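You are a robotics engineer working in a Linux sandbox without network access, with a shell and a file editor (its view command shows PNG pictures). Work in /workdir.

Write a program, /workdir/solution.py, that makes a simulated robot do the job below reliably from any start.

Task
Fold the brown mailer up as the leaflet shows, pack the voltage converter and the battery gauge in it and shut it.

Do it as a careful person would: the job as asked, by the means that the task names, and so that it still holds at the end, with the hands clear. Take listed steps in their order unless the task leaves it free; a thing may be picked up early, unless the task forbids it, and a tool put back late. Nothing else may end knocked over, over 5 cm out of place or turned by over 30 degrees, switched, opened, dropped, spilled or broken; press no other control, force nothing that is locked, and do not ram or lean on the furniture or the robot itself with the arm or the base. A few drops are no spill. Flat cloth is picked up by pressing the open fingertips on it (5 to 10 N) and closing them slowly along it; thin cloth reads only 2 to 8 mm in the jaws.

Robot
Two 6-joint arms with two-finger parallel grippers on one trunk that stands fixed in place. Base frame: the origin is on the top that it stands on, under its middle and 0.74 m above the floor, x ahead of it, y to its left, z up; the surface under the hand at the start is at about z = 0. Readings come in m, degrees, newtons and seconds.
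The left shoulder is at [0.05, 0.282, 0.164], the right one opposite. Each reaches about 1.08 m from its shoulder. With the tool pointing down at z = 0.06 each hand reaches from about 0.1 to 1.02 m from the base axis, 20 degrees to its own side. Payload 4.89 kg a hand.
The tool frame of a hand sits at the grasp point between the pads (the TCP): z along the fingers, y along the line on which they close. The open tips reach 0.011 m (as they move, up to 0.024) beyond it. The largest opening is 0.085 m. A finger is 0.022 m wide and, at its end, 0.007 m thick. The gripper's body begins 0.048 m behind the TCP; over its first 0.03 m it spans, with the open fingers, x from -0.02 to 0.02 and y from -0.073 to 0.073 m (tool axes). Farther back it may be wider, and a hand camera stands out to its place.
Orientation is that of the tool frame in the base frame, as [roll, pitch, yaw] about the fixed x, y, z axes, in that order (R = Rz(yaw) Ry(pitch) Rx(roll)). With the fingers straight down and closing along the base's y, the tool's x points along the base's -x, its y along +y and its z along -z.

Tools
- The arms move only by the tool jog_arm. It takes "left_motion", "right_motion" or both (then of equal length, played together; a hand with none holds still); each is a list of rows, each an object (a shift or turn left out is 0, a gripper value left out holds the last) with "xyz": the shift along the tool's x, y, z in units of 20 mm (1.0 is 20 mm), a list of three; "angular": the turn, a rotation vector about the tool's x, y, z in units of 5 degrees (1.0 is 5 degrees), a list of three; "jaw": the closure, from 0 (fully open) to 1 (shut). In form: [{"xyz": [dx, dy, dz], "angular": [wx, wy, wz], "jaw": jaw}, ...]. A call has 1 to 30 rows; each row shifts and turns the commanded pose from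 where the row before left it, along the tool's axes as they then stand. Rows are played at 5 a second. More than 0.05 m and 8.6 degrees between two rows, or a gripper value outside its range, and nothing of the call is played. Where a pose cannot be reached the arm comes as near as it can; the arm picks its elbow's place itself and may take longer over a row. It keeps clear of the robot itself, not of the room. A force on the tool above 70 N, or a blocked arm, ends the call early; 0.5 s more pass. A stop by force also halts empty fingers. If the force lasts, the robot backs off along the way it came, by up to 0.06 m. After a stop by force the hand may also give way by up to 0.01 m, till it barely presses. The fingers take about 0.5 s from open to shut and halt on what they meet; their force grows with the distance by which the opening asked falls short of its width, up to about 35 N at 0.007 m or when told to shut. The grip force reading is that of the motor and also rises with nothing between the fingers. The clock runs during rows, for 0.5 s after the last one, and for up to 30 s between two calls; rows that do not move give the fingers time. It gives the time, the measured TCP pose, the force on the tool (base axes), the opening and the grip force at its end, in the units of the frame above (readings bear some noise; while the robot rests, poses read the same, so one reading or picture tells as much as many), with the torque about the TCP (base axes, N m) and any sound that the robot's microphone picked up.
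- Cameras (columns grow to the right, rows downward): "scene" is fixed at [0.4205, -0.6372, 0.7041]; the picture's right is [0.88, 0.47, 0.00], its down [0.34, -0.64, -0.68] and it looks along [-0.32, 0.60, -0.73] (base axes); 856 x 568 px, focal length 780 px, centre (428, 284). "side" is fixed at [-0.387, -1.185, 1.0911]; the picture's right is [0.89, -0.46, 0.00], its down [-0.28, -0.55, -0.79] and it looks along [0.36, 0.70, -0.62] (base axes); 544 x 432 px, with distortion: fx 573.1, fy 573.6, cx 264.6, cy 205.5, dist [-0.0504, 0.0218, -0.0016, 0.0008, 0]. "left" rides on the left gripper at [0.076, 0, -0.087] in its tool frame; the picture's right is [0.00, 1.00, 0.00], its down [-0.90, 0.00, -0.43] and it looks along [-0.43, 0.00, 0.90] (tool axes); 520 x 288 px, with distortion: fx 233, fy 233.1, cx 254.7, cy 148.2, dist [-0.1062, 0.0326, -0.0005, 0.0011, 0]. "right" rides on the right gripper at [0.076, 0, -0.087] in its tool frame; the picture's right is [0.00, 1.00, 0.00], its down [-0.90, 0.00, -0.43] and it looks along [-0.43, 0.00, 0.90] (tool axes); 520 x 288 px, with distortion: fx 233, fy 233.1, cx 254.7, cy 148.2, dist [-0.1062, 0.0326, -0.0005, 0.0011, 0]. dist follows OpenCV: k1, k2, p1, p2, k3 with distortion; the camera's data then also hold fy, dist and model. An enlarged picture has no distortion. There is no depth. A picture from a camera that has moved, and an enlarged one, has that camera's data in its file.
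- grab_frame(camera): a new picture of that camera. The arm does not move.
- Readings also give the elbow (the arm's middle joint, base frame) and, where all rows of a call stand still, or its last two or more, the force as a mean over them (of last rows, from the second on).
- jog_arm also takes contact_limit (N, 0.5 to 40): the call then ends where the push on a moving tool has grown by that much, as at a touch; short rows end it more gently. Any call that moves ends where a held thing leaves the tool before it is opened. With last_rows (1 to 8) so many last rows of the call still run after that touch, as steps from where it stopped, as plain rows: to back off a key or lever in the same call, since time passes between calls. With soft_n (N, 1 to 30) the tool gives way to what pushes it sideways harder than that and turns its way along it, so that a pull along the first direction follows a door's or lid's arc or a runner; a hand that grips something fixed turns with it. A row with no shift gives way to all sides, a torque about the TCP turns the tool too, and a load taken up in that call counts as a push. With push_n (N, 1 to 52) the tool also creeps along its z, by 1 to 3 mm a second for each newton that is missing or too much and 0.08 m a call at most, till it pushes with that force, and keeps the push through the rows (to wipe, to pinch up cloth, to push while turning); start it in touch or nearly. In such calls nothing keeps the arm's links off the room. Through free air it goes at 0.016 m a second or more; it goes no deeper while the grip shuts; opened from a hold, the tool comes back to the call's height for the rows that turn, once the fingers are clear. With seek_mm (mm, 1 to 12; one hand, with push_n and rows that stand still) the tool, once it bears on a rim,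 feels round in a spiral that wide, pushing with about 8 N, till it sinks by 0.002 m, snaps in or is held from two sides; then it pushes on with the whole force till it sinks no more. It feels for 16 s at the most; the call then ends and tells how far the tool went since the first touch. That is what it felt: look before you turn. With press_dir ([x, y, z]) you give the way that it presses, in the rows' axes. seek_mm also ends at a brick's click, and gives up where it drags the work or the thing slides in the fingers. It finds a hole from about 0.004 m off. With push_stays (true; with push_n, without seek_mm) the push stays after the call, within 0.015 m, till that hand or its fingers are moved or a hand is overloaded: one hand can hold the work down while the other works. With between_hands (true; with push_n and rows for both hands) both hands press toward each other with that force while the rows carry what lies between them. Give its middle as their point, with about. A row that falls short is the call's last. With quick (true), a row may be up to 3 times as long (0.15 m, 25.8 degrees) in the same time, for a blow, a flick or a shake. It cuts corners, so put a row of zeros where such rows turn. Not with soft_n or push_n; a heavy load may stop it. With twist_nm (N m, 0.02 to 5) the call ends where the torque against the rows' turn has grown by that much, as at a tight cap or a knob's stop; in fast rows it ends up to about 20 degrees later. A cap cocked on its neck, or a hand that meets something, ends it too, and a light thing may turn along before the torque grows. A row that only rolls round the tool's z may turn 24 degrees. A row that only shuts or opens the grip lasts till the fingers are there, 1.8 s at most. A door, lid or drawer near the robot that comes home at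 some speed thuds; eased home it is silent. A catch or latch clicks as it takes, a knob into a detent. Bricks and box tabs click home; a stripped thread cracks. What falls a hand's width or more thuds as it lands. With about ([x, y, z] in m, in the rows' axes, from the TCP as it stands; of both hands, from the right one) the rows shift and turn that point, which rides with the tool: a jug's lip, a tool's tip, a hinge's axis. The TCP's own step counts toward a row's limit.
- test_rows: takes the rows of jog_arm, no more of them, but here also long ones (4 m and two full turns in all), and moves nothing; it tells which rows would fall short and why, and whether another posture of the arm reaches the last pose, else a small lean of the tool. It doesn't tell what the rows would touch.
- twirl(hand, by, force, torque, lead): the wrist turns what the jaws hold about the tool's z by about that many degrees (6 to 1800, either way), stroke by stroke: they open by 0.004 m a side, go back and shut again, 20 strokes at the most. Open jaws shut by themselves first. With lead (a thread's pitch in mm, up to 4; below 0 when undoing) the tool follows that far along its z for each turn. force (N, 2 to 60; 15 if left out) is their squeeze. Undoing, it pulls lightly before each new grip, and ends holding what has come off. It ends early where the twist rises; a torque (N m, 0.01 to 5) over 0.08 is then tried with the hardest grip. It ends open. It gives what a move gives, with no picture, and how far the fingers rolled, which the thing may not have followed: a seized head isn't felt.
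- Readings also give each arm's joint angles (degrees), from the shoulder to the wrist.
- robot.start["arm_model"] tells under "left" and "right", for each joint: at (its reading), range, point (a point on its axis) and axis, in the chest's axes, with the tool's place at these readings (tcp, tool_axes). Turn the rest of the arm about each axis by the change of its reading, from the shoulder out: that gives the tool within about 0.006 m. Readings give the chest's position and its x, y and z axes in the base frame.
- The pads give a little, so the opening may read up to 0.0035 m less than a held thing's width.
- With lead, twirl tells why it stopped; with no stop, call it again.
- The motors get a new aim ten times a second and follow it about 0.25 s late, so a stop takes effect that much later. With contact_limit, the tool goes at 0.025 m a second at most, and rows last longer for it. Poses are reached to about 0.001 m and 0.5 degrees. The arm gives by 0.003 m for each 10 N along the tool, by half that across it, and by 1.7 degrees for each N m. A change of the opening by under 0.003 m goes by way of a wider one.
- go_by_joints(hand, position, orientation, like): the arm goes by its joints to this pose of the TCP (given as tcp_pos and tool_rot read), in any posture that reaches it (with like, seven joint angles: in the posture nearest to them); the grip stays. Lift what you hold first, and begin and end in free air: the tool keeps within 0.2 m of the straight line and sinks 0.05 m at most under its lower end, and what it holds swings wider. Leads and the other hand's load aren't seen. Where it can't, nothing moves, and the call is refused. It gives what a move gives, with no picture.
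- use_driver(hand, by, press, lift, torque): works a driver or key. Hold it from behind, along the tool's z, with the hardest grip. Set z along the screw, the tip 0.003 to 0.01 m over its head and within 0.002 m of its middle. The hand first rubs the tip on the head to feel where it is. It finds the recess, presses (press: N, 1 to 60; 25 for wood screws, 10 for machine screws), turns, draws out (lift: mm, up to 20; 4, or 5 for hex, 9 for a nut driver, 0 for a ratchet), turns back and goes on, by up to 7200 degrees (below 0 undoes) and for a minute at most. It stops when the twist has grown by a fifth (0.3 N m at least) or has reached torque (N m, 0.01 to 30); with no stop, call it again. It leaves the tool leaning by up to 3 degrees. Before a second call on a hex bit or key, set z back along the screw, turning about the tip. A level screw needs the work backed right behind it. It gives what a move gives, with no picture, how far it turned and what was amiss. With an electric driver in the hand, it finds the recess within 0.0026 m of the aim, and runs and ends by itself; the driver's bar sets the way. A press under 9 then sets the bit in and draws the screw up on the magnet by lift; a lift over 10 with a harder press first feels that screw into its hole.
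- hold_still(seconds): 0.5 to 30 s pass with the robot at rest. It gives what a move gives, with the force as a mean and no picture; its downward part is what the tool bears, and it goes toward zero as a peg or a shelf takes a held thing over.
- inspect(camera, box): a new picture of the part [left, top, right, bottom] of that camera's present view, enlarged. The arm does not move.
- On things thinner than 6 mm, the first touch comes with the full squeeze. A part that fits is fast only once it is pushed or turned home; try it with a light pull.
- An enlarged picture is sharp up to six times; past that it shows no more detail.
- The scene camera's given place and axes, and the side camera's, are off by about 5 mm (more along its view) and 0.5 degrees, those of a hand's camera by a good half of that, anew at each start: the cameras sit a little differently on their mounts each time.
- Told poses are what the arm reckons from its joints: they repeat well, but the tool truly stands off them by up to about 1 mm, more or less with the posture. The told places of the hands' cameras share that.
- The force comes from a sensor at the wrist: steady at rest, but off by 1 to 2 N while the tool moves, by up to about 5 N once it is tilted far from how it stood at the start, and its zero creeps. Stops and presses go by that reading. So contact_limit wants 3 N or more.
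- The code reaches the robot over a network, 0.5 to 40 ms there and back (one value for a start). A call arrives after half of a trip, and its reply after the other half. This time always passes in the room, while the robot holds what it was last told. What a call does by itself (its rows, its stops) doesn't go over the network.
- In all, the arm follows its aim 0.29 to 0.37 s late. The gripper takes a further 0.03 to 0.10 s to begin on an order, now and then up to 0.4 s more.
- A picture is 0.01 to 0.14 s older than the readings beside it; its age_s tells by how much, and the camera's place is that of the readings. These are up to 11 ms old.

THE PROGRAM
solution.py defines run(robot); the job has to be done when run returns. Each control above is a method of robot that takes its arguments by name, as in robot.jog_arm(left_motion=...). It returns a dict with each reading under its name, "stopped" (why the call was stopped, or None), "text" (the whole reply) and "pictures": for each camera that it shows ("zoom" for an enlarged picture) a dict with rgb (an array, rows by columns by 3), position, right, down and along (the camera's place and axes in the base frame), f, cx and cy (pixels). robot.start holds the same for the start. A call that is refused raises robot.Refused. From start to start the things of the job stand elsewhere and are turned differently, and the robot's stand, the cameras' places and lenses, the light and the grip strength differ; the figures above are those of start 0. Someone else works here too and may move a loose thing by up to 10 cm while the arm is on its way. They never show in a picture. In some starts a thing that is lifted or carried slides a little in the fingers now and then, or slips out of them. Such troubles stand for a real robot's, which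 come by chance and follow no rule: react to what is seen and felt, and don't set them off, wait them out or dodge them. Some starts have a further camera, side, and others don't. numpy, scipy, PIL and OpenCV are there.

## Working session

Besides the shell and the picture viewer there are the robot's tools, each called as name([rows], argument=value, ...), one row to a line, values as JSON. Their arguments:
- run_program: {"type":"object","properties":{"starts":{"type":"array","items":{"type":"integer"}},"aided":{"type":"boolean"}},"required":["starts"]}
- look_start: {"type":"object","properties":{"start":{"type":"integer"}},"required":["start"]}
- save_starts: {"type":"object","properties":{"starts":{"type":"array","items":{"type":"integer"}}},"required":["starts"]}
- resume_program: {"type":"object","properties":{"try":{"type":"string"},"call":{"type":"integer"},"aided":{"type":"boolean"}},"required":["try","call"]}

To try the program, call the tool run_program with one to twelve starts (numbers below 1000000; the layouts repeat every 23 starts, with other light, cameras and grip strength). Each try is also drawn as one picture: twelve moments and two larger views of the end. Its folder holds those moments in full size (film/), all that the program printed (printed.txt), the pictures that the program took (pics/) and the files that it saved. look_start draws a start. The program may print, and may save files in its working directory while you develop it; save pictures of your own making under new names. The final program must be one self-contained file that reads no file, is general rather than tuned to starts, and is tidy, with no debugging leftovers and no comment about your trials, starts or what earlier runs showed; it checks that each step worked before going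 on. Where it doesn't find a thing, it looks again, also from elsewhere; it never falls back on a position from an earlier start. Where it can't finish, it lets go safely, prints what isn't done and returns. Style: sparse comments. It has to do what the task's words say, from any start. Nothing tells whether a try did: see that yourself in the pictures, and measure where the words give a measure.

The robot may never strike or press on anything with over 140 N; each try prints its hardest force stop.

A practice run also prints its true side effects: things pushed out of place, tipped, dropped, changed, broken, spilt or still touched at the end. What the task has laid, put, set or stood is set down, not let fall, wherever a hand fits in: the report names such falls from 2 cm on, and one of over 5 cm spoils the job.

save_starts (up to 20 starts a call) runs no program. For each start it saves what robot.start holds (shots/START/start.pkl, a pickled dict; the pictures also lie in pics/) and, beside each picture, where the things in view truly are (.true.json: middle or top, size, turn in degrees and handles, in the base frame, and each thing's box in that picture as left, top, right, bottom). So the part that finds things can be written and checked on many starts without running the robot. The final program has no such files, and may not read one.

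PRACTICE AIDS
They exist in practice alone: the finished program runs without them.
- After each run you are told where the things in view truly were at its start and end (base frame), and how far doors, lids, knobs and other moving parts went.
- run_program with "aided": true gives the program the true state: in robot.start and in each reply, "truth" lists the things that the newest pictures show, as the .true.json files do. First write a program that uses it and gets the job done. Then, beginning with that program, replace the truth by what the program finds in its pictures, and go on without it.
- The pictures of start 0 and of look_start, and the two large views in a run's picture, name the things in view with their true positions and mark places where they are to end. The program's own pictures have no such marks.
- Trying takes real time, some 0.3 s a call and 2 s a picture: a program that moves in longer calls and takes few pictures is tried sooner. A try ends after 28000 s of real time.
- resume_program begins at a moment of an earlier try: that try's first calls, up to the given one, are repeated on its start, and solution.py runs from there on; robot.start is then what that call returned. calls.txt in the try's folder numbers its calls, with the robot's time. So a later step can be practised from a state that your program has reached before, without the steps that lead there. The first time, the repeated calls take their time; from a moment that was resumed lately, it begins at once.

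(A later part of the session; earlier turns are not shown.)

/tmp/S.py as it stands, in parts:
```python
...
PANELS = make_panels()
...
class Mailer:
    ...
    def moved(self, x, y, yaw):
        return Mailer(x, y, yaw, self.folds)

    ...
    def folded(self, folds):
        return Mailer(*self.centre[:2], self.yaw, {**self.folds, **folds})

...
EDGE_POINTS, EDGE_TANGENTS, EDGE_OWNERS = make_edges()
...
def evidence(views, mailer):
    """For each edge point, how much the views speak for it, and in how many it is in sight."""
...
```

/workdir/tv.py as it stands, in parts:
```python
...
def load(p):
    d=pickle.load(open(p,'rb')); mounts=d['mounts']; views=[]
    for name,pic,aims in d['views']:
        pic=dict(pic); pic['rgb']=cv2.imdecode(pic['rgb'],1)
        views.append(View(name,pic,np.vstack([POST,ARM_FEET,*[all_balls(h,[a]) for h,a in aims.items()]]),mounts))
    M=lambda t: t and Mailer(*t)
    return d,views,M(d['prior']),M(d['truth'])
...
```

run_program(starts=[0,3,6,13,16,20], aided=true)

```text
start 0: the program ran to its end; ended at 2507 s after 676 calls; force stops 0; side effects: none; picture: runs/051_start0/film.png
truly, at the start (base frame, m): brown mailer middle [0.148, 0.132, 0.002], turned -64.0 degrees; voltage converter middle [0.207, -0.283, 0.012], turned 102.0 degrees; brown mailer inside top [0.151, 0.133, 0.003], turned -64.0 degrees; battery gauge middle [0.107, -0.103, 0.009], turned 23.0 degrees; mailer leaflet middle [0.51, 0.003, 0.133], turned -88.0 degrees; brown mailer tuck flap middle [0.36, 0.235, 0.002], turned to -0.0 degrees (shut 90.0, open 0.0); brown mailer lid middle [0.292, 0.202, 0.002], turned to -0.0 degrees (shut 90.0, open 0.0); brown mailer right lid wing middle [0.335, 0.113, 0.002], turned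 to 0.0 degrees (shut 90.0, open 0.0); brown mailer left lid wing middle [0.249, 0.29, 0.002], turned to 0.0 degrees (shut 90.0, open 0.0); brown mailer back wall middle [0.221, 0.167, 0.002], turned to -0.0 degrees (shut 90.0, open 0.0); brown mailer right back ear middle [0.266, 0.07, 0.002], turned to 0.0 degrees (shut 90.0, open 0.0); brown mailer left back ear middle [0.172, 0.263, 0.002], turned to 0.0 degrees (shut 90.0, open 0.0); brown mailer right inner wall middle [0.228, -0.033, 0.002], turned to -0.0 degrees (shut 90.0, open 0.0)
truly, at the end (base frame, m): brown mailer middle [0.33, -0.148, 0.002], turned 115.0 degrees; voltage converter middle [0.207, -0.283, 0.012], turned 102.0 degrees; brown mailer inside top [0.326, -0.15, 0.003], turned 115.0 degrees; battery gauge middle [0.301, -0.339, 0.009], turned 45.0 degrees; brown mailer left lid wing middle [0.327, -0.259, 0.111], turned to 4.7 degrees (shut 90.0, open 0.0); brown mailer left wall top middle [0.383, -0.262, 0.051], turned to 34.3 degrees (shut 90.0, open 0.0); brown mailer tuck flap middle [0.284, -0.17, 0.186], turned to 1.0 degrees (shut 90.0, open 0.0); brown mailer left inner wall middle [0.372, -0.238, 0.066], turned to 70.8 degrees (shut 90.0, open 0.0); brown mailer left outer wall middle [0.375, -0.245, 0.025], turned to 51.1 degrees (shut 90.0, open 0.0); brown mailer left back ear middle [0.34, -0.238, 0.03], turned to 88.0 degrees (shut 90.0, open 0.0); brown mailer left front ear middle [0.393, -0.213, 0.03], turned to 88.3 degrees (shut 90.0, open 0.0); brown mailer lid middle [0.283, -0.17, 0.111], turned to 0.9 degrees (shut 90.0, open 0.0)
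truly, parts that move: brown mailer tuck flap turns from 90 (shut) to 0 (open) degrees: -0 at the start, -0 to 1.3 on the way, 1 at the end; brown mailer lid turns from 90 (shut) to 0 (open) degrees: -0 at the start, -1.9 to 5.1 on the way, 0.9 at the end; brown mailer right lid wing turns from 90 (shut) to 0 (open) degrees: 0 at the start, 0 to 1.4 on the way, 1.3 at the end; brown mailer left lid wing turns from 90 (shut) to 0 (open) degrees: 0 at the start, 0 to 5.4 on the way, 4.7 at the end; brown mailer back wall turns from 90 (shut) to 0 (open) degrees: -0 at the start, -0 to 155.2 on the way, 89.6 at the end; brown mailer right back ear turns from 90 (shut) to 0 (open) degrees: 0 at the start, -55.2 to 152.7 on the way, 89.4 at the end; brown mailer left back ear turns from 90 (shut) to 0 (open) degrees: 0 at the start, -55.2 to 153.3 on the way, 88 at the end; brown mailer right inner wall turns from 90 (shut) to 0 (open) degrees: -0 at the start, -0 to 110.1 on the way, 89.8 at the end
FAIL Trouble('rolling the ends did not work')

start 3: the program ran to its end; ended at 2515 s after 815 calls; force stops 0; side effects: none; picture: runs/051_start3/film.png
truly, at the start (base frame, m): brown mailer middle [0.226, -0.02, 0.002], turned 69.0 degrees; voltage converter middle [0.269, 0.182, 0.011], turned 172.0 degrees; brown mailer inside top [0.222, -0.019, 0.003], turned 69.0 degrees; battery gauge middle [0.224, 0.34, 0.009], turned -95.0 degrees; brass thumb nut middle [0.115, 0.962, 0.11], turned 90.0 degrees; burnt brushplate middle [0.1, 0.81, 0.008], turned 102.0 degrees; brown mailer right front ear middle [0.339, 0.052, 0.002], turned to -0.0 degrees (shut 90.0, open 0.0); motor end cover middle [0.115, 1.0, 0.092], turned 90.0 degrees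; brown mailer front wall middle [0.301, -0.049, 0.002], turned to -0.0 degrees (shut 90.0, open 0.0); brass thumb nut middle [0.115, 1.038, 0.11], turned 90.0 degrees; brown mailer right wall top middle [0.28, 0.121, 0.002], turned to -0.0 degrees (shut 90.0, open 0.0); brown mailer right outer wall middle [0.268, 0.09, 0.002], turned to 0.0 degrees (shut 90.0, open 0.0); brown mailer right inner wall middle [0.292, 0.151, 0.002], turned to -0.0 degrees (shut 90.0, open 0.0)
truly, at the end (base frame, m): brown mailer middle [0.267, -0.007, 0.002], turned -177.0 degrees; voltage converter middle [0.297, -0.017, 0.011], turned -90.0 degrees; brown mailer inside top [0.267, -0.011, 0.003], turned -177.0 degrees; battery gauge middle [0.239, -0.014, 0.012], turned 92.0 degrees
truly, parts that move: brown mailer right front ear turns from 90 (shut) to 0 (open) degrees: -0 at the start, -0.4 to 150.4 on the way, 89.5 at the end; brown mailer front wall turns from 90 (shut) to 0 (open) degrees: -0 at the start, -0 to 134.4 on the way, 91.3 at the end; brown mailer right wall top turns from 90 (shut) to 0 (open) degrees: -0 at the start, -0.1 to 87.1 on the way, 86.4 at the end; brown mailer right outer wall turns from 90 (shut) to 0 (open) degrees: 0 at the start, 0 to 90.4 on the way, 89.5 at the end; brown mailer right inner wall turns from 90 (shut) to 0 (open) degrees: -0 at the start, -0 to 110.3 on the way, 92.9 at the end; brown mailer right back ear turns from 90 (shut) to 0 (open) degrees: 0 at the start, -48.6 to 154.2 on the way, 89.5 at the end; brown mailer right lid wing turns from 90 (shut) to 0 (open) degrees: 0 at the start, 0 to 157.7 on the way, 89.8 at the end; brown mailer back wall turns from 90 (shut) to 0 (open) degrees: 0 at the start, 0 to 153.3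 on the way, 91.3 at the end
FAIL Trouble('shutting the lid did not work')

start 6: the program ran to its end; ended at 545 s after 187 calls; force stops 0; side effects: none; picture: runs/051_start6/film.png
truly, at the start (base frame, m): brown mailer middle [0.159, 0.144, 0.002], turned -99.0 degrees; voltage converter middle [0.225, -0.22, 0.012], turned 11.0 degrees; brown mailer inside top [0.163, 0.144, 0.003], turned -99.0 degrees; battery gauge middle [0.226, -0.134, 0.009], turned 118.0 degrees; mailer leaflet middle [0.488, -0.087, 0.134], turned -98.0 degrees; brown mailer right lid wing middle [0.302, 0.022, 0.002], turned to 0.0 degrees (shut 90.0, open 0.0); blue parts tray middle [0.192, -0.26, 0.006], turned -62.0 degrees; brown mailer tuck flap middle [0.392, 0.108, 0.002], turned to -0.1 degrees (shut 90.0, open 0.0); brown mailer right back ear middle [0.221, 0.026, 0.002], turned to 0.0 degrees (shut 90.0, open 0.0); brown mailer left lid wing middle [0.333, 0.217, 0.002], turned to 0.0 degrees (shut 90.0, open 0.0); brown mailer lid middle [0.317, 0.119, 0.002], turned to 0.0 degrees (shut 90.0, open 0.0); brown mailer right inner wall middle [0.13, -0.036, 0.002], turned to -0.0 degrees (shut 90.0, open 0.0); brown mailer right wall top middle [0.135, -0.005, 0.002], turned to -0.0 degrees (shut 90.0, open 0.0)
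truly, at the end (base frame, m): brown mailer middle [0.159, 0.145, 0.002], turned -99.0 degrees; voltage converter middle [0.225, -0.22, 0.012], turned 11.0 degrees; brown mailer inside top [0.163, 0.144, 0.003], turned -99.0 degrees; battery gauge middle [0.283, -0.34, 0.009], turned 0.0 degrees
truly, parts that move: brown mailer right lid wing turns from 90 (shut) to 0 (open) degrees: 0 at the start, 0 to 0 on the way, 0 at the end; brown mailer tuck flap turns from 90 (shut) to 0 (open) degrees: -0.1 at the start, -0.1 to -0.1 on the way, -0.1 at the end; brown mailer right back ear turns from 90 (shut) to 0 (open) degrees: 0 at the start, 0 to 0 on the way, 0 at the end; brown mailer left lid wing turns from 90 (shut) to 0 (open) degrees: 0 at the start, 0 to 0 on the way, 0 at the end; brown mailer lid turns from 90 (shut) to 0 (open) degrees: 0 at the start, 0 to 0 on the way, -0 at the end; brown mailer right inner wall turns from 90 (shut) to 0 (open) degrees: -0 at the start, -0 to -0 on the way, -0 at the end; brown mailer right wall top turns from 90 (shut) to 0 (open) degrees: -0 at the start, -0 to -0 on the way, -0 at the end; brown mailer left back ear turns from 90 (shut) to 0 (open) degrees: -0 at the start, -0 to -0 on the way, 0 at the end
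FAIL Trouble('creasing the back wall did not work')

start 13: the program ran to its end; ended at 886 s after 277 calls; force stops 0; side effects: none; picture: runs/051_start13/film.png
truly, at the start (base frame, m): brown mailer middle [0.15, -0.161, 0.002], turned 55.0 degrees; voltage converter middle [0.013, 0.202, 0.012], turned -146.0 degrees; brown mailer inside top [0.147, -0.159, 0.003], turned 55.0 degrees; battery gauge middle [0.232, 0.104, 0.009], turned 5.0 degrees; brown mailer right inner wall middle [0.255, -0.012, 0.002], turned to -0.0 degrees (shut 90.0, open 0.0); brown mailer right front ear middle [0.277, -0.119, 0.002], turned to -0.0 degrees (shut 90.0, open 0.0); brown mailer right wall top middle [0.237, -0.038, 0.002], turned to -0.0 degrees (shut 90.0, open 0.0); brown mailer right outer wall middle [0.218, -0.065, 0.002], turned to -0.0 degrees (shut 90.0, open 0.0)
truly, at the end (base frame, m): brown mailer middle [0.21, -0.109, 0.002], turned -64.0 degrees; voltage converter middle [0.013, 0.202, 0.012], turned -146.0 degrees; brown mailer inside top [0.214, -0.107, 0.003], turned -64.0 degrees; battery gauge middle [0.24, 0.281, 0.009], turned -45.0 degrees; brown mailer right lid wing middle [0.299, -0.175, 0.111], turned to 0.2 degrees (shut 90.0, open 0.0)
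truly, parts that move: brown mailer right inner wall turns from 90 (shut) to 0 (open) degrees: -0 at the start, -0.2 to 1 on the way, 0.6 at the end; brown mailer right front ear turns from 90 (shut) to 0 (open) degrees: -0 at the start, -2.2 to 0.1 on the way, -1.2 at the end; brown mailer right wall top turns from 90 (shut) to 0 (open) degrees: -0 at the start, -0.9 to -0 on the way, -0.6 at the end; brown mailer right outer wall turns from 90 (shut) to 0 (open) degrees: -0 at the start, -0.4 to 1.2 on the way, 0.2 at the end; brown mailer right back ear turns from 90 (shut) to 0 (open) degrees: 0 at the start, -57 to 0.2 on the way, -31.3 at the end; brown mailer right lid wing turns from 90 (shut) to 0 (open) degrees: 0 at the start, 0 to 0.2 on the way, 0.2 at the end; brown mailer front wall turns from 90 (shut) to 0 (open) degrees: 0 at the start, 0 to 135.6 on the way, 64.3 at the end; brown mailer back wall turns from 90 (shut) to 0 (open) degrees: -0 at the start, -0 to 155.8 on the way, 90.4 at the end
FAIL Trouble('rolling the ends did not work')

start 16: the program ran to its end; ended at 3417 s after 956 calls; force stops 1, the hardest at 70 N; side effects: post tray was pushed out of place; picture: runs/051_start16/film.png
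truly, at the start (base frame, m): brown mailer middle [0.14, 0.082, 0.002], turned -101.0 degrees; voltage converter middle [0.01, -0.227, 0.008], turned 84.0 degrees; brown mailer inside top [0.144, 0.082, 0.003], turned -101.0 degrees; battery gauge middle [0.011, -0.129, 0.009], turned 178.0 degrees; mailer leaflet middle [0.496, 0.098, 0.134], turned -88.0 degrees; brown mailer tuck flap middle [0.372, 0.036, 0.002], turned to -0.1 degrees (shut 90.0, open 0.0); brown mailer left lid wing middle [0.317, 0.148, 0.002], turned to 0.0 degrees (shut 90.0, open 0.0); brown mailer lid middle [0.297, 0.051, 0.002], turned to 0.0 degrees (shut 90.0, open 0.0); brown mailer right lid wing middle [0.278, -0.046, 0.002], turned to -0.0 degrees (shut 90.0, open 0.0)
truly, at the end (base frame, m): brown mailer middle [0.275, 0.152, 0.002], turned 89.0 degrees; voltage converter middle [-0.002, -0.225, 0.008], turned 97.0 degrees; brown mailer inside top [0.271, 0.152, 0.003], turned 89.0 degrees; battery gauge middle [0.315, -0.487, 0.009], turned -171.0 degrees; mailer leaflet middle [0.554, -0.424, 0.133], turned -90.0 degrees; brown mailer right lid wing middle [0.211, 0.249, 0.11], turned to -26.1 degrees (shut 90.0, open 0.0); brown mailer right front ear middle [0.341, 0.258, 0.027], turned to -0.1 degrees (shut 90.0, open 0.0); brown mailer right inner wall middle [0.277, 0.335, 0.003], turned to 0.7 degrees (shut 90.0, open 0.0); brown mailer tuck flap middle [0.218, 0.152, 0.186], turned to 1.1 degrees (shut 90.0, open 0.0)
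truly, parts that move: brown mailer tuck flap turns from 90 (shut) to 0 (open) degrees: -0.1 at the start, -0.4 to 1.3 on the way, 1.1 at the end; brown mailer left lid wing turns from 90 (shut) to 0 (open) degrees: 0 at the start, -0.1 to 6.1 on the way, 6.1 at the end; brown mailer lid turns from 90 (shut) to 0 (open) degrees: 0 at the start, -1.8 to 5.2 on the way, 0.6 at the end; brown mailer right lid wing turns from 90 (shut) to 0 (open) degrees: -0 at the start, -26.4 to 0.7 on the way, -26.1 at the end; brown mailer left back ear turns from 90 (shut) to 0 (open) degrees: 0 at the start, -56.4 to 152 on the way, 87.6 at the end; brown mailer left wall top turns from 90 (shut) to 0 (open) degrees: 0 at the start, -1.2 to 63.4 on the way, 35.6 at the end; brown mailer left outer wall turns from 90 (shut) to 0 (open) degrees: 0 at the start, -7.2 to 90.5 on the way, 51.2 at the end; brown mailer left inner wall turns from 90 (shut) to 0 (open) degrees: 0 at the start, -1.2 to 121.4 on the way, 71 at the end
FAIL Trouble('rolling the ends did not work')

start 20: the program ran to its end; ended at 1396 s after 492 calls; force stops 0; side effects: none; picture: runs/051_start20/film.png
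truly, at the start (base frame, m): brown mailer middle [0.177, -0.098, 0.002], turned 58.0 degrees; voltage converter middle [0.283, 0.222, 0.008], turned 172.0 degrees; brown mailer inside top [0.173, -0.096, 0.003], turned 58.0 degrees; battery gauge middle [0.188, 0.358, 0.009], turned -164.0 degrees; brass thumb nut middle [0.115, 0.962, 0.11], turned 90.0 degrees; motor end cover middle [0.115, 1.0, 0.092], turned 90.0 degrees; burnt brushplate middle [0.1, 0.81, 0.008], turned 102.0 degrees; brass thumb nut middle [0.115, 1.038, 0.11], turned 90.0 degrees; brown mailer right front ear middle [0.301, -0.049, 0.002], turned to -0.0 degrees (shut 90.0, open 0.0); brown mailer right inner wall middle [0.273, 0.057, 0.002], turned to -0.0 degrees (shut 90.0, open 0.0)
truly, at the end (base frame, m): brown mailer middle [0.234, -0.042, 0.002], turned -175.0 degrees; voltage converter middle [0.204, -0.055, 0.011], turned -83.0 degrees; brown mailer inside top [0.234, -0.046, 0.003], turned -175.0 degrees; battery gauge middle [0.262, -0.05, 0.012], turned -85.0 degrees
truly, parts that move: brown mailer right front ear turns from 90 (shut) to 0 (open) degrees: -0 at the start, -2.4 to 151.2 on the way, 89.4 at the end; brown mailer right inner wall turns from 90 (shut) to 0 (open) degrees: -0 at the start, -0 to 110.5 on the way, 91.2 at the end; brown mailer right wall top turns from 90 (shut) to 0 (open) degrees: -0 at the start, -0 to 89.1 on the way, 88.1 at the end; brown mailer right back ear turns from 90 (shut) to 0 (open) degrees: 0 at the start, -57.2 to 152.7 on the way, 89.5 at the end; brown mailer right outer wall turns from 90 (shut) to 0 (open) degrees: -0 at the start, -0.2 to 90.4 on the way, 89.5 at the end; brown mailer right lid wing turns from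 90 (shut) to 0 (open) degrees: 0 at the start, 0 to 161.5 on the way, 93.2 at the end; brown mailer front wall turns from 90 (shut) to 0 (open) degrees: 0 at the start, 0 to 135.6 on the way, 89.4 at the end; brown mailer back wall turns from 90 (shut) to 0 (open) degrees: -0 at the start, -0 to 155.8 on the way, 91 at the end
DONE
```

```bash
cd /workdir; for s in 0 3 6; do echo "== $s"; ./lg.sh 051_start$s 0 150; done
```

```text
== 0
[27] survey err 0.9 -0.4 0.0 agree 0.24 leaf [0.42 0. 2. ] [-0.05 0.63] things 2
[30] thing ([-1, -1], 1) close 0.85 ([-1, 0], 1) ; [42] slide
[66] seen err 0.6 -0.6 -0.3 moved 33 15 25 agree 0.27 | true | est ; [66] slide
[92] seen err -0.1 -0.3 0.4 moved 18 15 21 agree 0.26 | true | est ; [92] slide
[118] seen err 0.6 0.5 -0.3 moved 11 17 46 agree 0.29 | true | est ; [118] slide
[142] seen err 0.2 0.3 0.1 moved 7 7 20 agree 0.27 | true | est ; [142] slide
[165] seen err 0.8 -0.0 -0.4 moved 6 6 19 agree 0.26 | true | est
folding the front wall: the hands find no room to work ; [173] slide
[196] seen err 0.4 -0.4 0.2 moved 13 2 45 agree 0.29 | true | est ; [196] slide
[219] seen err 0.2 0.3 -0.1 moved 13 0 12 agree 0.25 | true | est ; [219] slide
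[244] seen err 0.7 0.6 0.4 moved 11 4 39 agree 0.29 | true | est ; [244] slide
[268] seen err 0.7 -0.1 0.0 moved 7 9 38 agree 0.30 | true | est ; [268] slide
[292] seen err 0.7 0.2 0.3 moved 9 1 39 agree 0.30 | true | est
folding the front wall: the hands find no room to work ; [301] slide
[317] seen err 0.8 -0.7 0.5 moved 7 -4 9 agree 0.26 | true | est ; [317] slide
[339] seen err 0.5 -0.7 0.2 moved 8 1 33 agree 0.29 | true | est ; [339] slide
[355] seen err -0.4 -0.2 0.3 moved -0 0 10 agree 0.26 | true | est ; [355] slide
[376] seen err -0.0 -0.7 0.2 moved 1 -0 10 agree 0.26 | true | est ; [376] P r0 r0 20,0,10 ; [414] P l-1 r11 0,48 ; [438] slide ; [453] P r1 r13 5,24 ; [479] slide ; [497] P r-1 r16 0,0,0,0,0,0
rolling the ends: the wall's tab did not click home
[560] seen err 0.7 -3.1 -1.1 BAD moved 0 -1 1 agree 0.19 | true front=80 back=81 w-=5 | est front=86 back=95 be+=-14 fe-=0 be-=-7 ; [560] slide
[577] seen err 1.3 -2.2 -1.0 moved 0 1 -0 agree 0.20 | true front=80 back=81 i-=71 fe-=88 be-=87 w-=5 | est back=93 be+=-14 fe-=0 be-=-7 ; [577] P l1 r1 4,3,0,0,0,6
[629] seen err -0.1 -1.5 0.5 moved 1 0 0 agree 0.33 | true i-=71 fe-=88 be-=88 | est t-=25 i-=79 fe-=0 
rolling the ends: the hands find no room to work
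[635] seen err 0.1 -1.3 0.4 moved -0 -1 0 agree 0.34 | true front=89 t-=34 i-=71 fe-=88 be-=88 | est t-=26 i-=79 fe-=0 
rolling the ends: the hands find no room to work
[644] seen err 0.1 -1.3 0.4 moved 0 -1 0 agree 0.34 | true front=89 t-=34 i-=71 fe-=88 be-=88 | est t-=27 i-=78 fe-=0 
rolling the ends: the hands find no room to work
[652] seen err 0.2 -1.5 0.5 moved 0 -1 0 agree 0.34 | true front=89 t-=34 i-=71 fe-=88 be-=88 | est t-=24 i-=80 fe-=0 
rolling the ends: the hands find no room to work
[660] seen err 0.1 -1.5 0.5 moved 0 -1 0 agree 0.34 | true front=89 t-=34 i-=71 fe-=88 be-=88 | est t-=24 i-=80 fe-=0 
rolling the ends: the hands find no room to work
[668] seen err 0.1 -1.2 0.5 moved 0 -1 0 agree 0.34 | true front=89 t-=34 i-=71 fe-=88 be-=88 | est t-=24 i-=80 fe-=0 
rolling the ends: the hands find no room to work
[676] seen err 0.0 -1.1 0.5 moved 0 -1 1 agree 0.34 | true t-=34 i-=71 fe-=88 be-=88 | est t-=24 i-=79 fe-=0 
do:1820 < do:1966 < run:1972
[676] FAIL Trouble('rolling the ends did not work') front=89 back=90 o+=90 fe+=89 be+=89 o-=51 t-=34 i-=71 fe-=88 be-=88 w-=5
== 3
[25] survey err 0.4 -1.5 0.0 agree 0.29 leaf [ -0.1 -0.03 182. ] [-0.35 0.35] things 2
[27] thing ([-5, -1], 2) close 0.87 ([-4, -1], 2) ; [107] P r0 r20 20,0,2 ; [142] slide ; [157] P l1 r19 0,56 ; [186] slide
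[202] seen err 1.5 -0.1 -0.3 moved 1 0 -1 agree 0.31 | true | est back=13 ; [202] P l1 r7 8,28 ; [230] slide ; [244] P l1 r15 4,3,0,0,0,2 ; [296] slide ; [310] P l-1 r15 4,0,0,0,0,6 ; [360] P l0 r7 0
[362] thing ([-3, -1], 1) close 0.85 ([0, 0], -2) ; [385] P l0 r7 0
[387] thing ([-2, 0], 0) close 0.85 ([-1, 0], 0)
[402] stock [[0.224, 0.34]] [-23]
[404] thing ([0, 0], -1) close 0.88 ([1, 0], -1) ; [415] P l0 r6 0
[418] thing ([1, 1], -1) close 0.74 ([1, 0], -1)
[435] stock [] [-23, 28] ; [435] P l-1 r20 2,0
[456] seen err 0.1 0.7 0.2 moved 0 -0 0 agree 0.41 | true | est w-=104 ; [456] slide
[473] seen err 1.1 -0.2 0.4 moved -0 1 0 agree 0.37 | true w-=89 | est w-=104 ; [473] P r1 r17 6,1
[481] stop: row 17 (right hand): the arm was blocked; the commanded pose is
[481] ['the right forearm leant on something, up to 35 N']
bending the wings: the right hand was stopped on its way: stopped in row 17 (right hand): the arm was blocked; the commanded pose is now the measured 
[485] ['the right forearm leant on something, up to 17 N']
[496] seen err 0.5 -0.7 0.5 moved 0 -0 0 agree 0.36 | true w-=89 | est w-=108 ; [496] slide
[510] seen err -0.3 1.0 0.4 moved 1 0 1 agree 0.40 | true w-=89 | est w-=108 ; [510] P r1 r19 6,0 ; [534] P r1 r9 0,2 ; [561] P l-1 r8 2,0,2
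shutting the lid: the lid jams ; [586] P l-1 r8 2,0,2
[624] seen err 0.3 0.9 0.4 moved 2 -1 2 agree 0.26 | true lid=56 flap=4 | est flap=90 ; [624] P l-1 r8 2,0,2
[659] seen err 1.8 -4.6 5.6 BAD moved 1 -8 5 agree 0.21 | true lid=54 flap=4 | est lid=48 flap=90 ; [659] P l-1 r8 2,0,2
[662] confirm: truly off 1.8 -4.6 5.6
shutting the lid: the mailer does not lie where it was
[672] seen err 2.1 -4.6 6.0 BAD moved 2 -5 6 agree 0.20 | true lid=54 flap=4 | est lid=48 flap=90 ; [672] P l-1 r8 2,0,2
[674] confirm: truly off 2.1 -4.6 6.0
[706] seen err 3.1 -0.2 0.9 BAD moved 3 -4 6 agree 0.30 | true lid=51 flap=3 | est flap=90 ; [706] P l-1 r8 2,0,2
[743] seen err 1.6 -0.1 0.5 moved 4 1 2 agree 0.28 | true lid=55 flap=4 | est front=81 flap=90 ; [743] P l-1 r6 2,0,6
[780] seen err -0.1 -1.2 0.2 moved 3 -7 4 agree 0.19 | true front=91 back=91 lid=60 flap=17 | est front=62 flap=90 ; [780] P l-1 r6 11,2,2
[815] seen err -0.5 0.1 -0.5 moved 1 -6 4 agree 0.20 | true front=91 lid=60 flap=20 | est front=59 flap=90
do:1820 < do:1966 < run:1972
[815] FAIL Trouble('shutting the lid did not work') front=91 back=91 lid=60 flap=20 o+=90 fe+=90 be+=90 w+=90 o-=90 fe-=90 be-=89 w-=89
== 6
[25] survey err 0.2 -0.0 0.1 agree 0.22 leaf [ 0.39 -0.07 352. ] [-0.05 0.626] things 2
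[28] thing ([-2, 1], -1) close 0.78 ([-4, 0], -1) ; [40] P l0 r8 24,0,10
[47] stop: row 11 (left hand): the arm was blocked; the commanded pose is n
[47] ['the left forearm leant on something, up to 54 N']
folding the front wall: the left hand was stopped on its way: stopped in row 11 (left hand): the arm was blocked; the commanded pose is now the measur
[58] seen err 0.9 -0.3 -0.1 moved 1 0 0 agree 0.27 | true | est front=94 ; [58] P r1 r12 0,56
creasing the back wall: the fingers did not close on the card
[76] seen err 1.1 -0.4 0.0 moved 1 -0 -0 agree 0.27 | true front=0 | est front=92 ; [76] P r1 r12 0,56
creasing the back wall: the fingers did not close on the card
[94] seen err 1.0 -0.4 -0.1 moved 1 -0 0 agree 0.27 | true front=0 | est front=92 ; [94] P r1 r12 0,56
creasing the back wall: the fingers did not close on the card
[108] seen err 1.2 -0.3 -0.1 moved 1 -0 -0 agree 0.26 | true front=0 | est front=92 ; [108] P r1 r12 0,56
creasing the back wall: the fingers did not close on the card
[125] seen err 0.9 -0.3 -0.1 moved 1 -0 -0 agree 0.27 | true front=0 | est front=93 ; [125] P r1 r12 0,56
creasing the back wall: the fingers did not close on the card
[140] seen err 0.8 -0.4 -0.1 moved 1 -0 -0 agree 0.27 | true front=0 | est front=92 ; [140] P r1 r12 0,56
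creasing the back wall: the fingers did not close on the card
[155] seen err 1.1 -0.4 -0.1 moved 1 -0 -0 agree 0.27 | true front=0 | est front=92 ; [155] P r1 r12 0,56
creasing the back wall: the fingers did not close on the card
[171] seen err 1.1 -0.4 -0.0 moved 1 -0 -0 agree 0.27 | true front=0 | est front=92 ; [171] P r1 r12 0,56
creasing the back wall: the fingers did not close on the card
[187] seen err 0.8 -0.2 -0.1 moved 1 -0 -0 agree 0.27 | true front=0 | est front=92
do:1820 < do:1966 < run:1972
[187] FAIL Trouble('creasing the back wall did not work')
```

```bash
cd /workdir; for s in 13 20; do echo "== $s"; ./lg.sh 051_start$s 0 150; done; echo == 16;  ./lg.sh 051_start16 0 150 500
```

```text
== 13
[25] survey err 0.2 -0.6 -0.0 agree 0.31 leaf [ -0.14 -0.05 168. ] [-0.35 0.302] things 2
[27] thing ([0, 0], -2) close 0.74 ([-4, -2], 1) ; [38] slide
[64] seen err 0.5 0.1 -0.5 moved 10 -8 13 agree 0.30 | true | est ; [64] P r0 r7 28,0,14
[101] seen err 0.5 0.1 -0.2 moved -0 -0 -1 agree 0.33 | true | est front=91 ; [101] slide
[116] seen err 0.2 0.1 -0.2 moved 0 0 -0 agree 0.36 | true front=80 | est front=93 ; [116] P l1 r13 2,56 ; [146] slide
[164] seen err 0.7 1.1 0.2 moved 1 -0 0 agree 0.35 | true back=21 | est front=89 ; [164] P l-1 r17 0,24
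[188] seen err -0.5 -0.3 -0.3 moved -0 3 -1 agree 0.28 | true | est front=90 ; [188] slide
[204] seen err -0.4 -0.4 0.5 moved -1 -5 1 agree 0.21 | true front=64 | est front=91 be+=0 be-=82 ; [204] slide
[219] seen err -0.6 -0.8 -0.4 moved -3 -7 2 agree 0.24 | true front=64 back=91 | est front=90 back=99 be+=0 be-=-7 ; [219] slide
[233] seen err -0.4 -0.3 -0.5 moved -1 -3 -0 agree 0.25 | true front=64 back=90 | est front=91 back=102 be+=-4 
rolling the ends: the hands find no room to work
[242] seen err -0.2 0.0 -0.4 moved -0 -0 -1 agree 0.24 | true front=64 back=90 | est front=92 back=102 be+=-3 
rolling the ends: the hands find no room to work
[251] seen err -0.6 -0.1 -0.4 moved -0 0 -0 agree 0.25 | true front=64 back=90 | est front=94 back=102 be+=0 
rolling the ends: the hands find no room to work
[259] seen err -0.3 -0.2 -0.4 moved -1 -0 -0 agree 0.25 | true front=64 back=90 | est front=94 back=101 be+=-4 
rolling the ends: the hands find no room to work
[267] seen err -0.3 0.2 -0.4 moved -0 -0 -0 agree 0.25 | true front=64 back=90 | est front=93 back=102 be+=0 
rolling the ends: the hands find no room to work
[277] seen err -0.4 0.1 -0.3 moved -0 0 -0 agree 0.25 | true front=64 back=90 | est front=94 back=102 be+=0 
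do:1820 < do:1966 < run:1972
[277] FAIL Trouble('rolling the ends did not work') front=64 back=90
== 20
[24] survey err -0.1 -0.4 0.3 agree 0.27 leaf [ -0.1 -0.04 190. ] [-0.35 0.35] things 2 ; [24] P r0 r20 21,0,6 ; [59] P l1 r18 2,56 ; [87] slide ; [102] P r-1 r20 3,20
[129] seen err 0.5 -1.1 0.3 moved -1 3 -1 agree 0.33 | true | est front=85 ; [129] P l1 r15 0,3,0,0,0,0 ; [182] slide ; [197] P l-1 r15 0,0,0,0,0,0
[247] seen err 0.5 0.1 -0.6 moved -0 -0 -0 agree 0.26 | true back=84 | est back=94 ; [247] slide
[264] seen err 0.9 0.4 0.3 moved 0 0 0 agree 0.26 | true back=84 | est back=95 ; [264] P r0 r7 0
[267] thing ([-3, 0], 2) close 0.82 ([-2, 0], -1)
[289] seen err 1.5 0.5 -0.2 moved -1 1 -1 agree 0.27 | true back=84 | est back=94
[289] stock [[0.188, 0.356]] [22]
[292] thing ([15, 50], 1) close 0.11 ([1, 100], 1)
packing: a thing does not lie where it was
[302] seen err 1.2 0.2 -0.3 moved 2 1 -0 agree 0.27 | true back=84 | est back=95
[329] stock [[0.188, 0.412]] [22]
[332] thing ([-1, -4], 1) close 0.83 ([0, -1], 1) ; [343] P l0 r6 1
[346] thing ([-3, 0], -2) close 0.72 ([1, 2], 1)
[364] seen err 1.3 0.1 0.4 moved 4 1 1 agree 0.26 | true back=84 | est back=95
[364] stock [] [22, -29] ; [364] P l-1 r20 2,0 ; [387] slide ; [401] P r1 r16 4,1 ; [429] P r-1 r11 4,2 ; [457] P l-1 r8 2,2,10
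[492] seen err 1.1 0.5 0.6 moved 4 -3 4 agree 0.43 | true | est front=83
[492] DONE front=89 back=91 lid=91 flap=89 o+=90 fe+=89 be+=90 w+=93 o-=90 fe-=89 be-=89 w-=89
== 16
[26] survey err 0.6 0.2 -0.3 agree 0.27 leaf [0.4 0.09 2. ] [-0.05 0.622] things 2
[29] thing ([1, 1], -1) close 0.85 ([-1, -1], -1) ; [41] slide
[66] seen err 0.3 0.2 -0.4 moved -24 88 -2 agree 0.25 | true | est ; [66] slide
[92] seen err -0.2 -0.4 0.3 moved 65 -9 -82 agree 0.26 | true | est ; [92] slide
[124] seen err 0.4 -1.1 -0.5 moved 48 -17 -92 agree 0.27 | true | est ; [124] slide
[163] seen err 0.1 -0.4 -0.6 moved 34 -20 -93 agree 0.28 | true | est ; [163] slide
[196] seen err 0.8 -0.5 -0.2 moved 37 15 -101 agree 0.26 | true | est
folding the front wall: the hands find no room to work ; [204] slide
[227] seen err -0.0 -0.5 -0.0 moved -16 2 -93 agree 0.30 | true | est ; [227] slide
[258] seen err -0.1 0.3 -0.0 moved 4 10 -119 agree 0.30 | true | est ; [258] slide
[283] seen err 0.4 -0.9 -0.2 moved -11 0 -77 agree 0.27 | true | est ; [283] slide
[310] seen err -0.0 -0.2 -0.5 moved -14 1 -73 agree 0.27 | true | est ; [310] slide
[335] seen err 0.2 -0.6 -0.3 moved -8 -1 -78 agree 0.29 | true | est front=-8
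folding the front wall: the hands find no room to work ; [344] slide
[368] seen err -0.3 -0.5 -0.3 moved -9 6 -78 agree 0.28 | true | est ; [368] slide
[420] seen err 0.3 0.1 0.1 moved 17 10 -76 agree 0.30 | true | est ; [420] slide
[444] seen err 0.1 -0.5 -0.0 moved 1 24 -104 agree 0.30 | true | est ; [444] slide
[471] seen err -0.2 -0.3 -0.1 moved -3 -1 -89 agree 0.29 | true | est ; [471] slide
[495] seen err 0.5 -0.1 -0.2 moved 4 -7 -81 agree 0.29 | true | est
folding the front wall: the hands find no room to work
```

```bash
cd /workdir; cat tt.sh tw.sh tv.py; grep -n "slide" runs/051_start0/log.txt | head -3; ./tt.sh 051_start0 42 58 200; grep -n "slide" runs/051_start16/log.txt | head -3;  ./tt.sh 051_start16 42 58 200
```

```text
#!/bin/bash
# tt.sh run from to [width]
awk -v a=$2 -v b=$3 '$1>=a && $1<=b' runs/$1/trace.txt | sed -E 's/ be[+-]=-[23][0-9]//g; s/contact_l/cl/; s/seconds=//; s/, /,/g; s/ 0.002 / /; s/\| box/|/' | cut -c1-${4:-230}
#!/bin/bash
# tw.sh run from to hand : one hand and the wall folds only
awk -v a=$2 -v b=$3 '$1>=a && $1<=b' runs/$1/trace.txt | python3 -c "
import sys,re
for l in sys.stdin:
    p=l.strip().split('|'); h=[x for x in p[1:-1] if x.strip().startswith('$4')]
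    f=' '.join(x for x in p[-1].split() if re.match(r'(${5:-[oti][+-]|back|front})=',x))
    print(re.sub(r' \d+ j| seconds|contact_l','',p[0]), h[0].replace(', ',',').strip()[2:] if h else '', f)
"
"""helpers to load vision dumps"""
import glob, os, sys
exec(open('/tmp/S.py').read())
def load(p):
    d=pickle.load(open(p,'rb')); mounts=d['mounts']; views=[]
    for name,pic,aims in d['views']:
        pic=dict(pic); pic['rgb']=cv2.imdecode(pic['rgb'],1)
        views.append(View(name,pic,np.vstack([POST,ARM_FEET,*[all_balls(h,[a]) for h,a in aims.items()]]),mounts))
    M=lambda t: t and Mailer(*t)
    return d,views,M(d['prior']),M(d['truth'])
def bench_of(p):
    d=pickle.load(open(os.path.dirname(p)+'/d01_survey.pkl','rb'))
    b=Bench.__new__(Bench); b.__dict__.update(d['bench']); b.tray=Block(*d['tray']); return b
5:[42] t=108   slide left [0.188 0.091] -33.95389743905223
9:[66] t=203   slide left [0.1878 0.1001] -34.28750605203369
12:[92] t=301   slide left [0.1947 0.1159] -4.6465816170832355
42 108 j L=1  | 0.148 0.132 -64.0 0 
43 144 j L=26  | l [0.2,8.6,50.8] o60.5 F[0.4,0.5,0.0] | 0.148 0.132 -64.0 0 
45 146 j L=1  | l [0.4,9.6,28.0] o60.5 F[0.4,0.0,0.8] | 0.148 0.132 -64.0 0 
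46 148 j L=8 cl=4.0 STOP | l [0.7,9.4,21.7] o60.5 F[0.1,0.2,1.3] | 0.148 0.132 -64.0 0 
47 150 j L=6 push_n=15 push_stay=True  | l [1.2,9.5,20.8] o61.9 F[-1.6,-0.9,14.8] | 0.148 0.132 -64.0 0 
48 152 j L=12 push_n=15 STOP | l [16.4,16.3,22.0] o59.6 F[0.7,0.8,3.0] | 0.152 0.116 -61.0 0 
49 154 j L=3 push_n=15  | l [26.8,22.7,20.7] o61.6 F[-4.3,-4.3,14.1] | 0.158 0.111 -59.0 0 
50 154 j L=3 STOP | l [27.4,23.7,28.4] o59.6 F[0.6,0.1,0.5] | 0.158 0.111 -59.0 0 
51 156 j L=5  | l [27.1,23.0,75.8] o59.6 F[0.3,0.1,-0.2] | 0.158 0.111 -59.0 0 
52 161 j L=22  | l [1.5,-10.1,287.0] o84.3 F[0.2,-0.1,0.4] | 0.158 0.111 -59.0 0 
54 166 j L=20  | 0.158 0.111 -59.0 0 
55 172 j R=24  | r [55.7,-4.0,286.0] o85.1 F[0.4,-0.1,0.5] | 0.158 0.111 -59.0 0 
57 178 j R=24  | 0.158 0.111 -59.0 0 
58 179 j R=1  | 0.158 0.111 -59.0 0 
5:[41] t=107   slide left [0.3001 0.0814] -101.28656427186495
9:[66] t=195   slide right [ 0.1991 -0.0794] -174.43822600128863
13:[92] t=297   slide right [ 0.1996 -0.1148] -176.7068151405074
42 132 j L=30  | l [0.1,9.9,50.2] o60.5 F[-0.3,0.6,0.5] | 0.14 0.082 -101.0 0 
43 132 j L=1  | l [0.1,9.9,50.2] o60.5 F[-0.1,-0.0,0.1] | 0.14 0.082 -101.0 0 
45 135 j L=1  | l [0.4,10.2,28.1] o60.5 F[0.9,-0.2,0.2] | 0.14 0.082 -101.0 0 
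46 136 j L=8 cl=4.0 STOP | l [0.4,9.9,21.8] o60.5 F[0.8,0.6,1.3] | 0.14 0.082 -101.0 0 
47 139 j L=6 push_n=15 push_stay=True  | l [1.2,9.9,21.3] o61.2 F[-0.7,-2.3,12.9] | 0.14 0.082 -101.0 0 
48 141 j L=30 push_n=15 STOP | l [-3.4,19.3,22.6] o60.1 F[0.2,0.1,-0.2] | 0.152 0.079 -101.0 0 
49 147 j L=26 push_n=15  | l [-24.0,96.7,5.9] o65.1 F[1.8,-5.2,9.5] | 0.209 0.071 -99.0 0 
50 148 j L=3 STOP | l [-24.6,97.0,22.9] o60.1 F[0.1,0.1,0.3] | 0.209 0.071 -99.0 0 
51 150 j L=4  | l [-24.8,96.6,59.4] o60.1 F[1.0,0.2,0.3] | 0.209 0.071 -99.0 0 
52 156 j L=24  | l [-52.6,68.8,287.1] o85.1 F[-0.2,0.3,-0.2] | 0.209 0.071 -99.0 0 
54 160 j L=17  | 0.209 0.071 -99.0 0 
55 165 j R=22  | r [8.2,71.8,286.7] o85.1 F[-0.7,1.2,-0.2] | 0.209 0.071 -99.0 0 
57 171 j R=22  | 0.209 0.071 -99.0 0 
58 176 j L=19  | l [-28.3,-20.1,287.2] o85.1 F[0.0,-0.3,0.3] | 0.209 0.071 -99.0 0 
```

View /workdir/runs/051_start6/film.png

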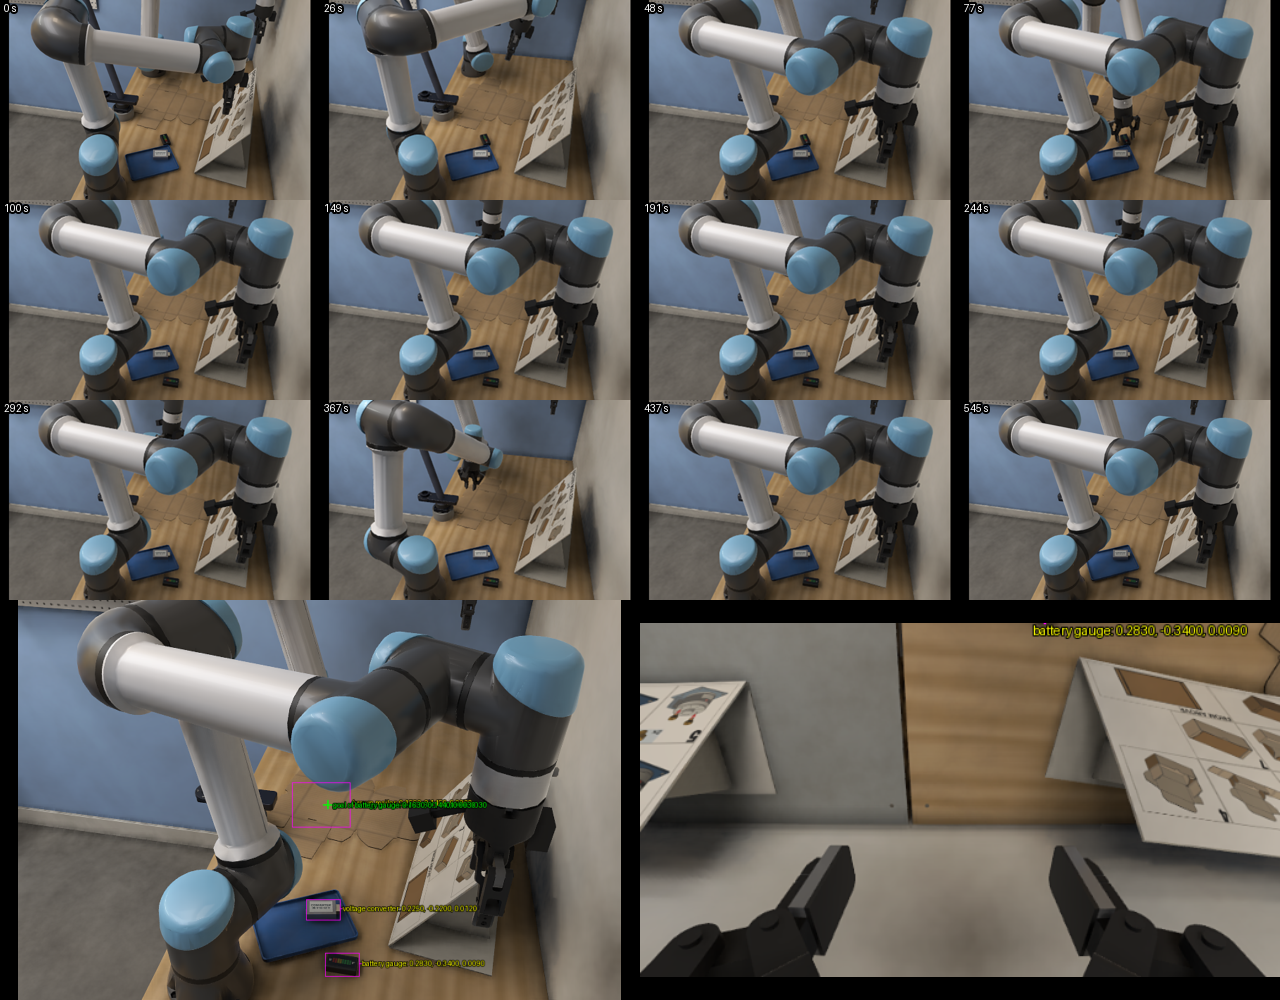

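```bash
cd /workdir; cat mkbench.py; ls runs/051_start6/*.pkl runs/051_start13/*.pkl | tr '\n' ' '; cat > t.py <<'E'
exec(open('tv.py').read())
for p in sys.argv[1:]:
    d,views,prior,truth=load(p)
    print(p,'truth front',truth.folds['front'],'prior',prior.folds['front'])
    m=prior.moved(*truth.centre[:2],truth.yaw)
    for a in (0,8,20,40,56,64,72,80,88,96):
        t,c=evidence(views,m.folded({'front':a}))
        own=lambda *n: np.isin(EDGE_OWNERS,[list(PANELS).index(k) for k in n])
        f=own('front'); e=own(('front ear',1),('front ear',-1))
        print(a,'all %.1f/%d front %.1f/%d ears %.1f/%d'%(t.sum(),c.sum(),t[f].sum(),c[f].sum(),t[e].sum(),c[e].sum()))
E
python3 t.py $(ls runs/051_start6/d*locate.pkl | head -1)  $(ls runs/051_start13/d*locate.pkl | sed -n '2p;6p')
```

```text
exec(open('/workdir/tv.py').read().split("if __name__")[0])
out={}
for f in sorted(glob.glob('runs/043_start*/survey.pkl')):
    s=int(f.split('start')[1].split('/')[0])
    V,box,mounts=load(s,(0,3)); views=list(V.values())
    m=refine(views,Mailer(*box['centre'][:2],box['yaw']),calibrate=list(SIDE))
    b=Bench(views); th=b.find_things(views,(.15,0),(.3,.42),.002)
    out[s]=dict(m=(*box['centre'][:2],box['yaw']),bench=dict(wood=b.wood,depth=b.depth,leaflet=b.leaflet),tray=(b.tray.centre,b.tray.yaw,b.tray.length,b.tray.width),things=[(t.centre,t.yaw,t.length,t.width) for t in th])
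pickle.dump(out,open('benches.pkl','wb')); print({s:len(o['things']) for s,o in out.items()})
runs/051_start13/d01_survey.pkl runs/051_start13/d02_thing.pkl runs/051_start13/d03_confirm.pkl runs/051_start13/d04_locate.pkl runs/051_start13/d05_confirm.pkl runs/051_start13/d06_locate.pkl runs/051_start13/d07_confirm.pkl runs/051_start13/d08_locate.pkl runs/051_start13/d09_confirm.pkl runs/051_start13/d10_locate.pkl runs/051_start13/d11_confirm.pkl runs/051_start13/d12_locate.pkl runs/051_start13/d13_confirm.pkl runs/051_start13/d14_locate.pkl runs/051_start13/d15_confirm.pkl runs/051_start13/d16_locate.pkl runs/051_start13/d17_confirm.pkl runs/051_start13/d18_locate.pkl runs/051_start13/d19_confirm.pkl runs/051_start13/d20_locate.pkl runs/051_start13/d21_locate.pkl runs/051_start13/d22_locate.pkl runs/051_start13/d23_locate.pkl runs/051_start13/d24_locate.pkl runs/051_start13/d25_locate.pkl runs/051_start6/d01_survey.pkl runs/051_start6/d02_thing.pkl runs/051_start6/d03_confirm.pkl runs/051_start6/d04_locate.pkl runs/051_start6/d05_confirm.pkl runs/051_start6/d06_locate.pkl runs/051_start6/d07_confirm.pkl runs/051_start6/d08_locate.pkl runs/051_start6/d09_confirm.pkl runs/051_start6/d10_locate.pkl runs/051_start6/d11_confirm.pkl runs/051_start6/d12_locate.pkl runs/051_start6/d13_confirm.pkl runs/051_start6/d14_locate.pkl runs/051_start6/d15_confirm.pkl runs/051_start6/d16_locate.pkl runs/051_start6/d17_confirm.pkl runs/051_start6/d18_locate.pkl runs/051_start6/d19_confirm.pkl runs/051_start6/d20_locate.pkl runs/051_start6/d04_locate.pkl truth front 0.0 prior 0
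0 all 409.5/1600 front 29.0/152 ears 28.4/97
8 all 404.3/1596 front 28.6/151 ears 23.5/94
20 all 393.8/1592 front 24.2/151 ears 17.5/90
40 all 378.5/1592 front 13.9/153 ears 12.4/88
56 all 372.2/1604 front 7.8/156 ears 12.3/97
64 all 370.2/1605 front 6.9/156 ears 11.1/98
72 all 365.2/1610 front 5.5/156 ears 7.6/103
80 all 365.0/1617 front 5.4/156 ears 7.5/110
88 all 384.1/1624 front 16.5/156 ears 15.5/117
96 all 430.3/1625 front 44.2/156 ears 34.0/118
runs/051_start13/d06_locate.pkl truth front 80.2 prior 77
0 all 365.4/1427 front 18.9/149 ears 5.8/99
8 all 365.2/1426 front 18.9/148 ears 5.6/99
20 all 366.1/1427 front 19.0/149 ears 6.4/99
40 all 367.7/1434 front 18.9/155 ears 8.0/100
56 all 377.8/1441 front 25.4/156 ears 11.6/106
64 all 388.5/1441 front 28.2/156 ears 19.5/106
72 all 403.6/1441 front 39.9/156 ears 23.0/106
80 all 454.8/1441 front 69.6/156 ears 44.5/106
88 all 456.1/1441 front 72.8/156 ears 42.6/106
96 all 440.8/1434 front 66.8/156 ears 32.7/107
runs/051_start13/d14_locate.pkl truth front 70.8 prior 69
0 all 404.6/1612 front 32.7/145 ears 7.5/96
8 all 403.0/1612 front 32.1/145 ears 6.6/96
20 all 403.9/1613 front 34.7/145 ears 4.9/97
40 all 409.7/1620 front 41.0/151 ears 4.5/98
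56 all 412.3/1631 front 43.0/156 ears 5.1/104
64 all 416.1/1637 front 41.1/156 ears 10.7/110
72 all 454.9/1642 front 62.4/156 ears 28.2/115
80 all 404.9/1643 front 37.3/156 ears 3.4/116
88 all 458.8/1644 front 65.8/156 ears 28.6/117
96 all 428.5/1635 front 49.1/156 ears 15.6/118
```

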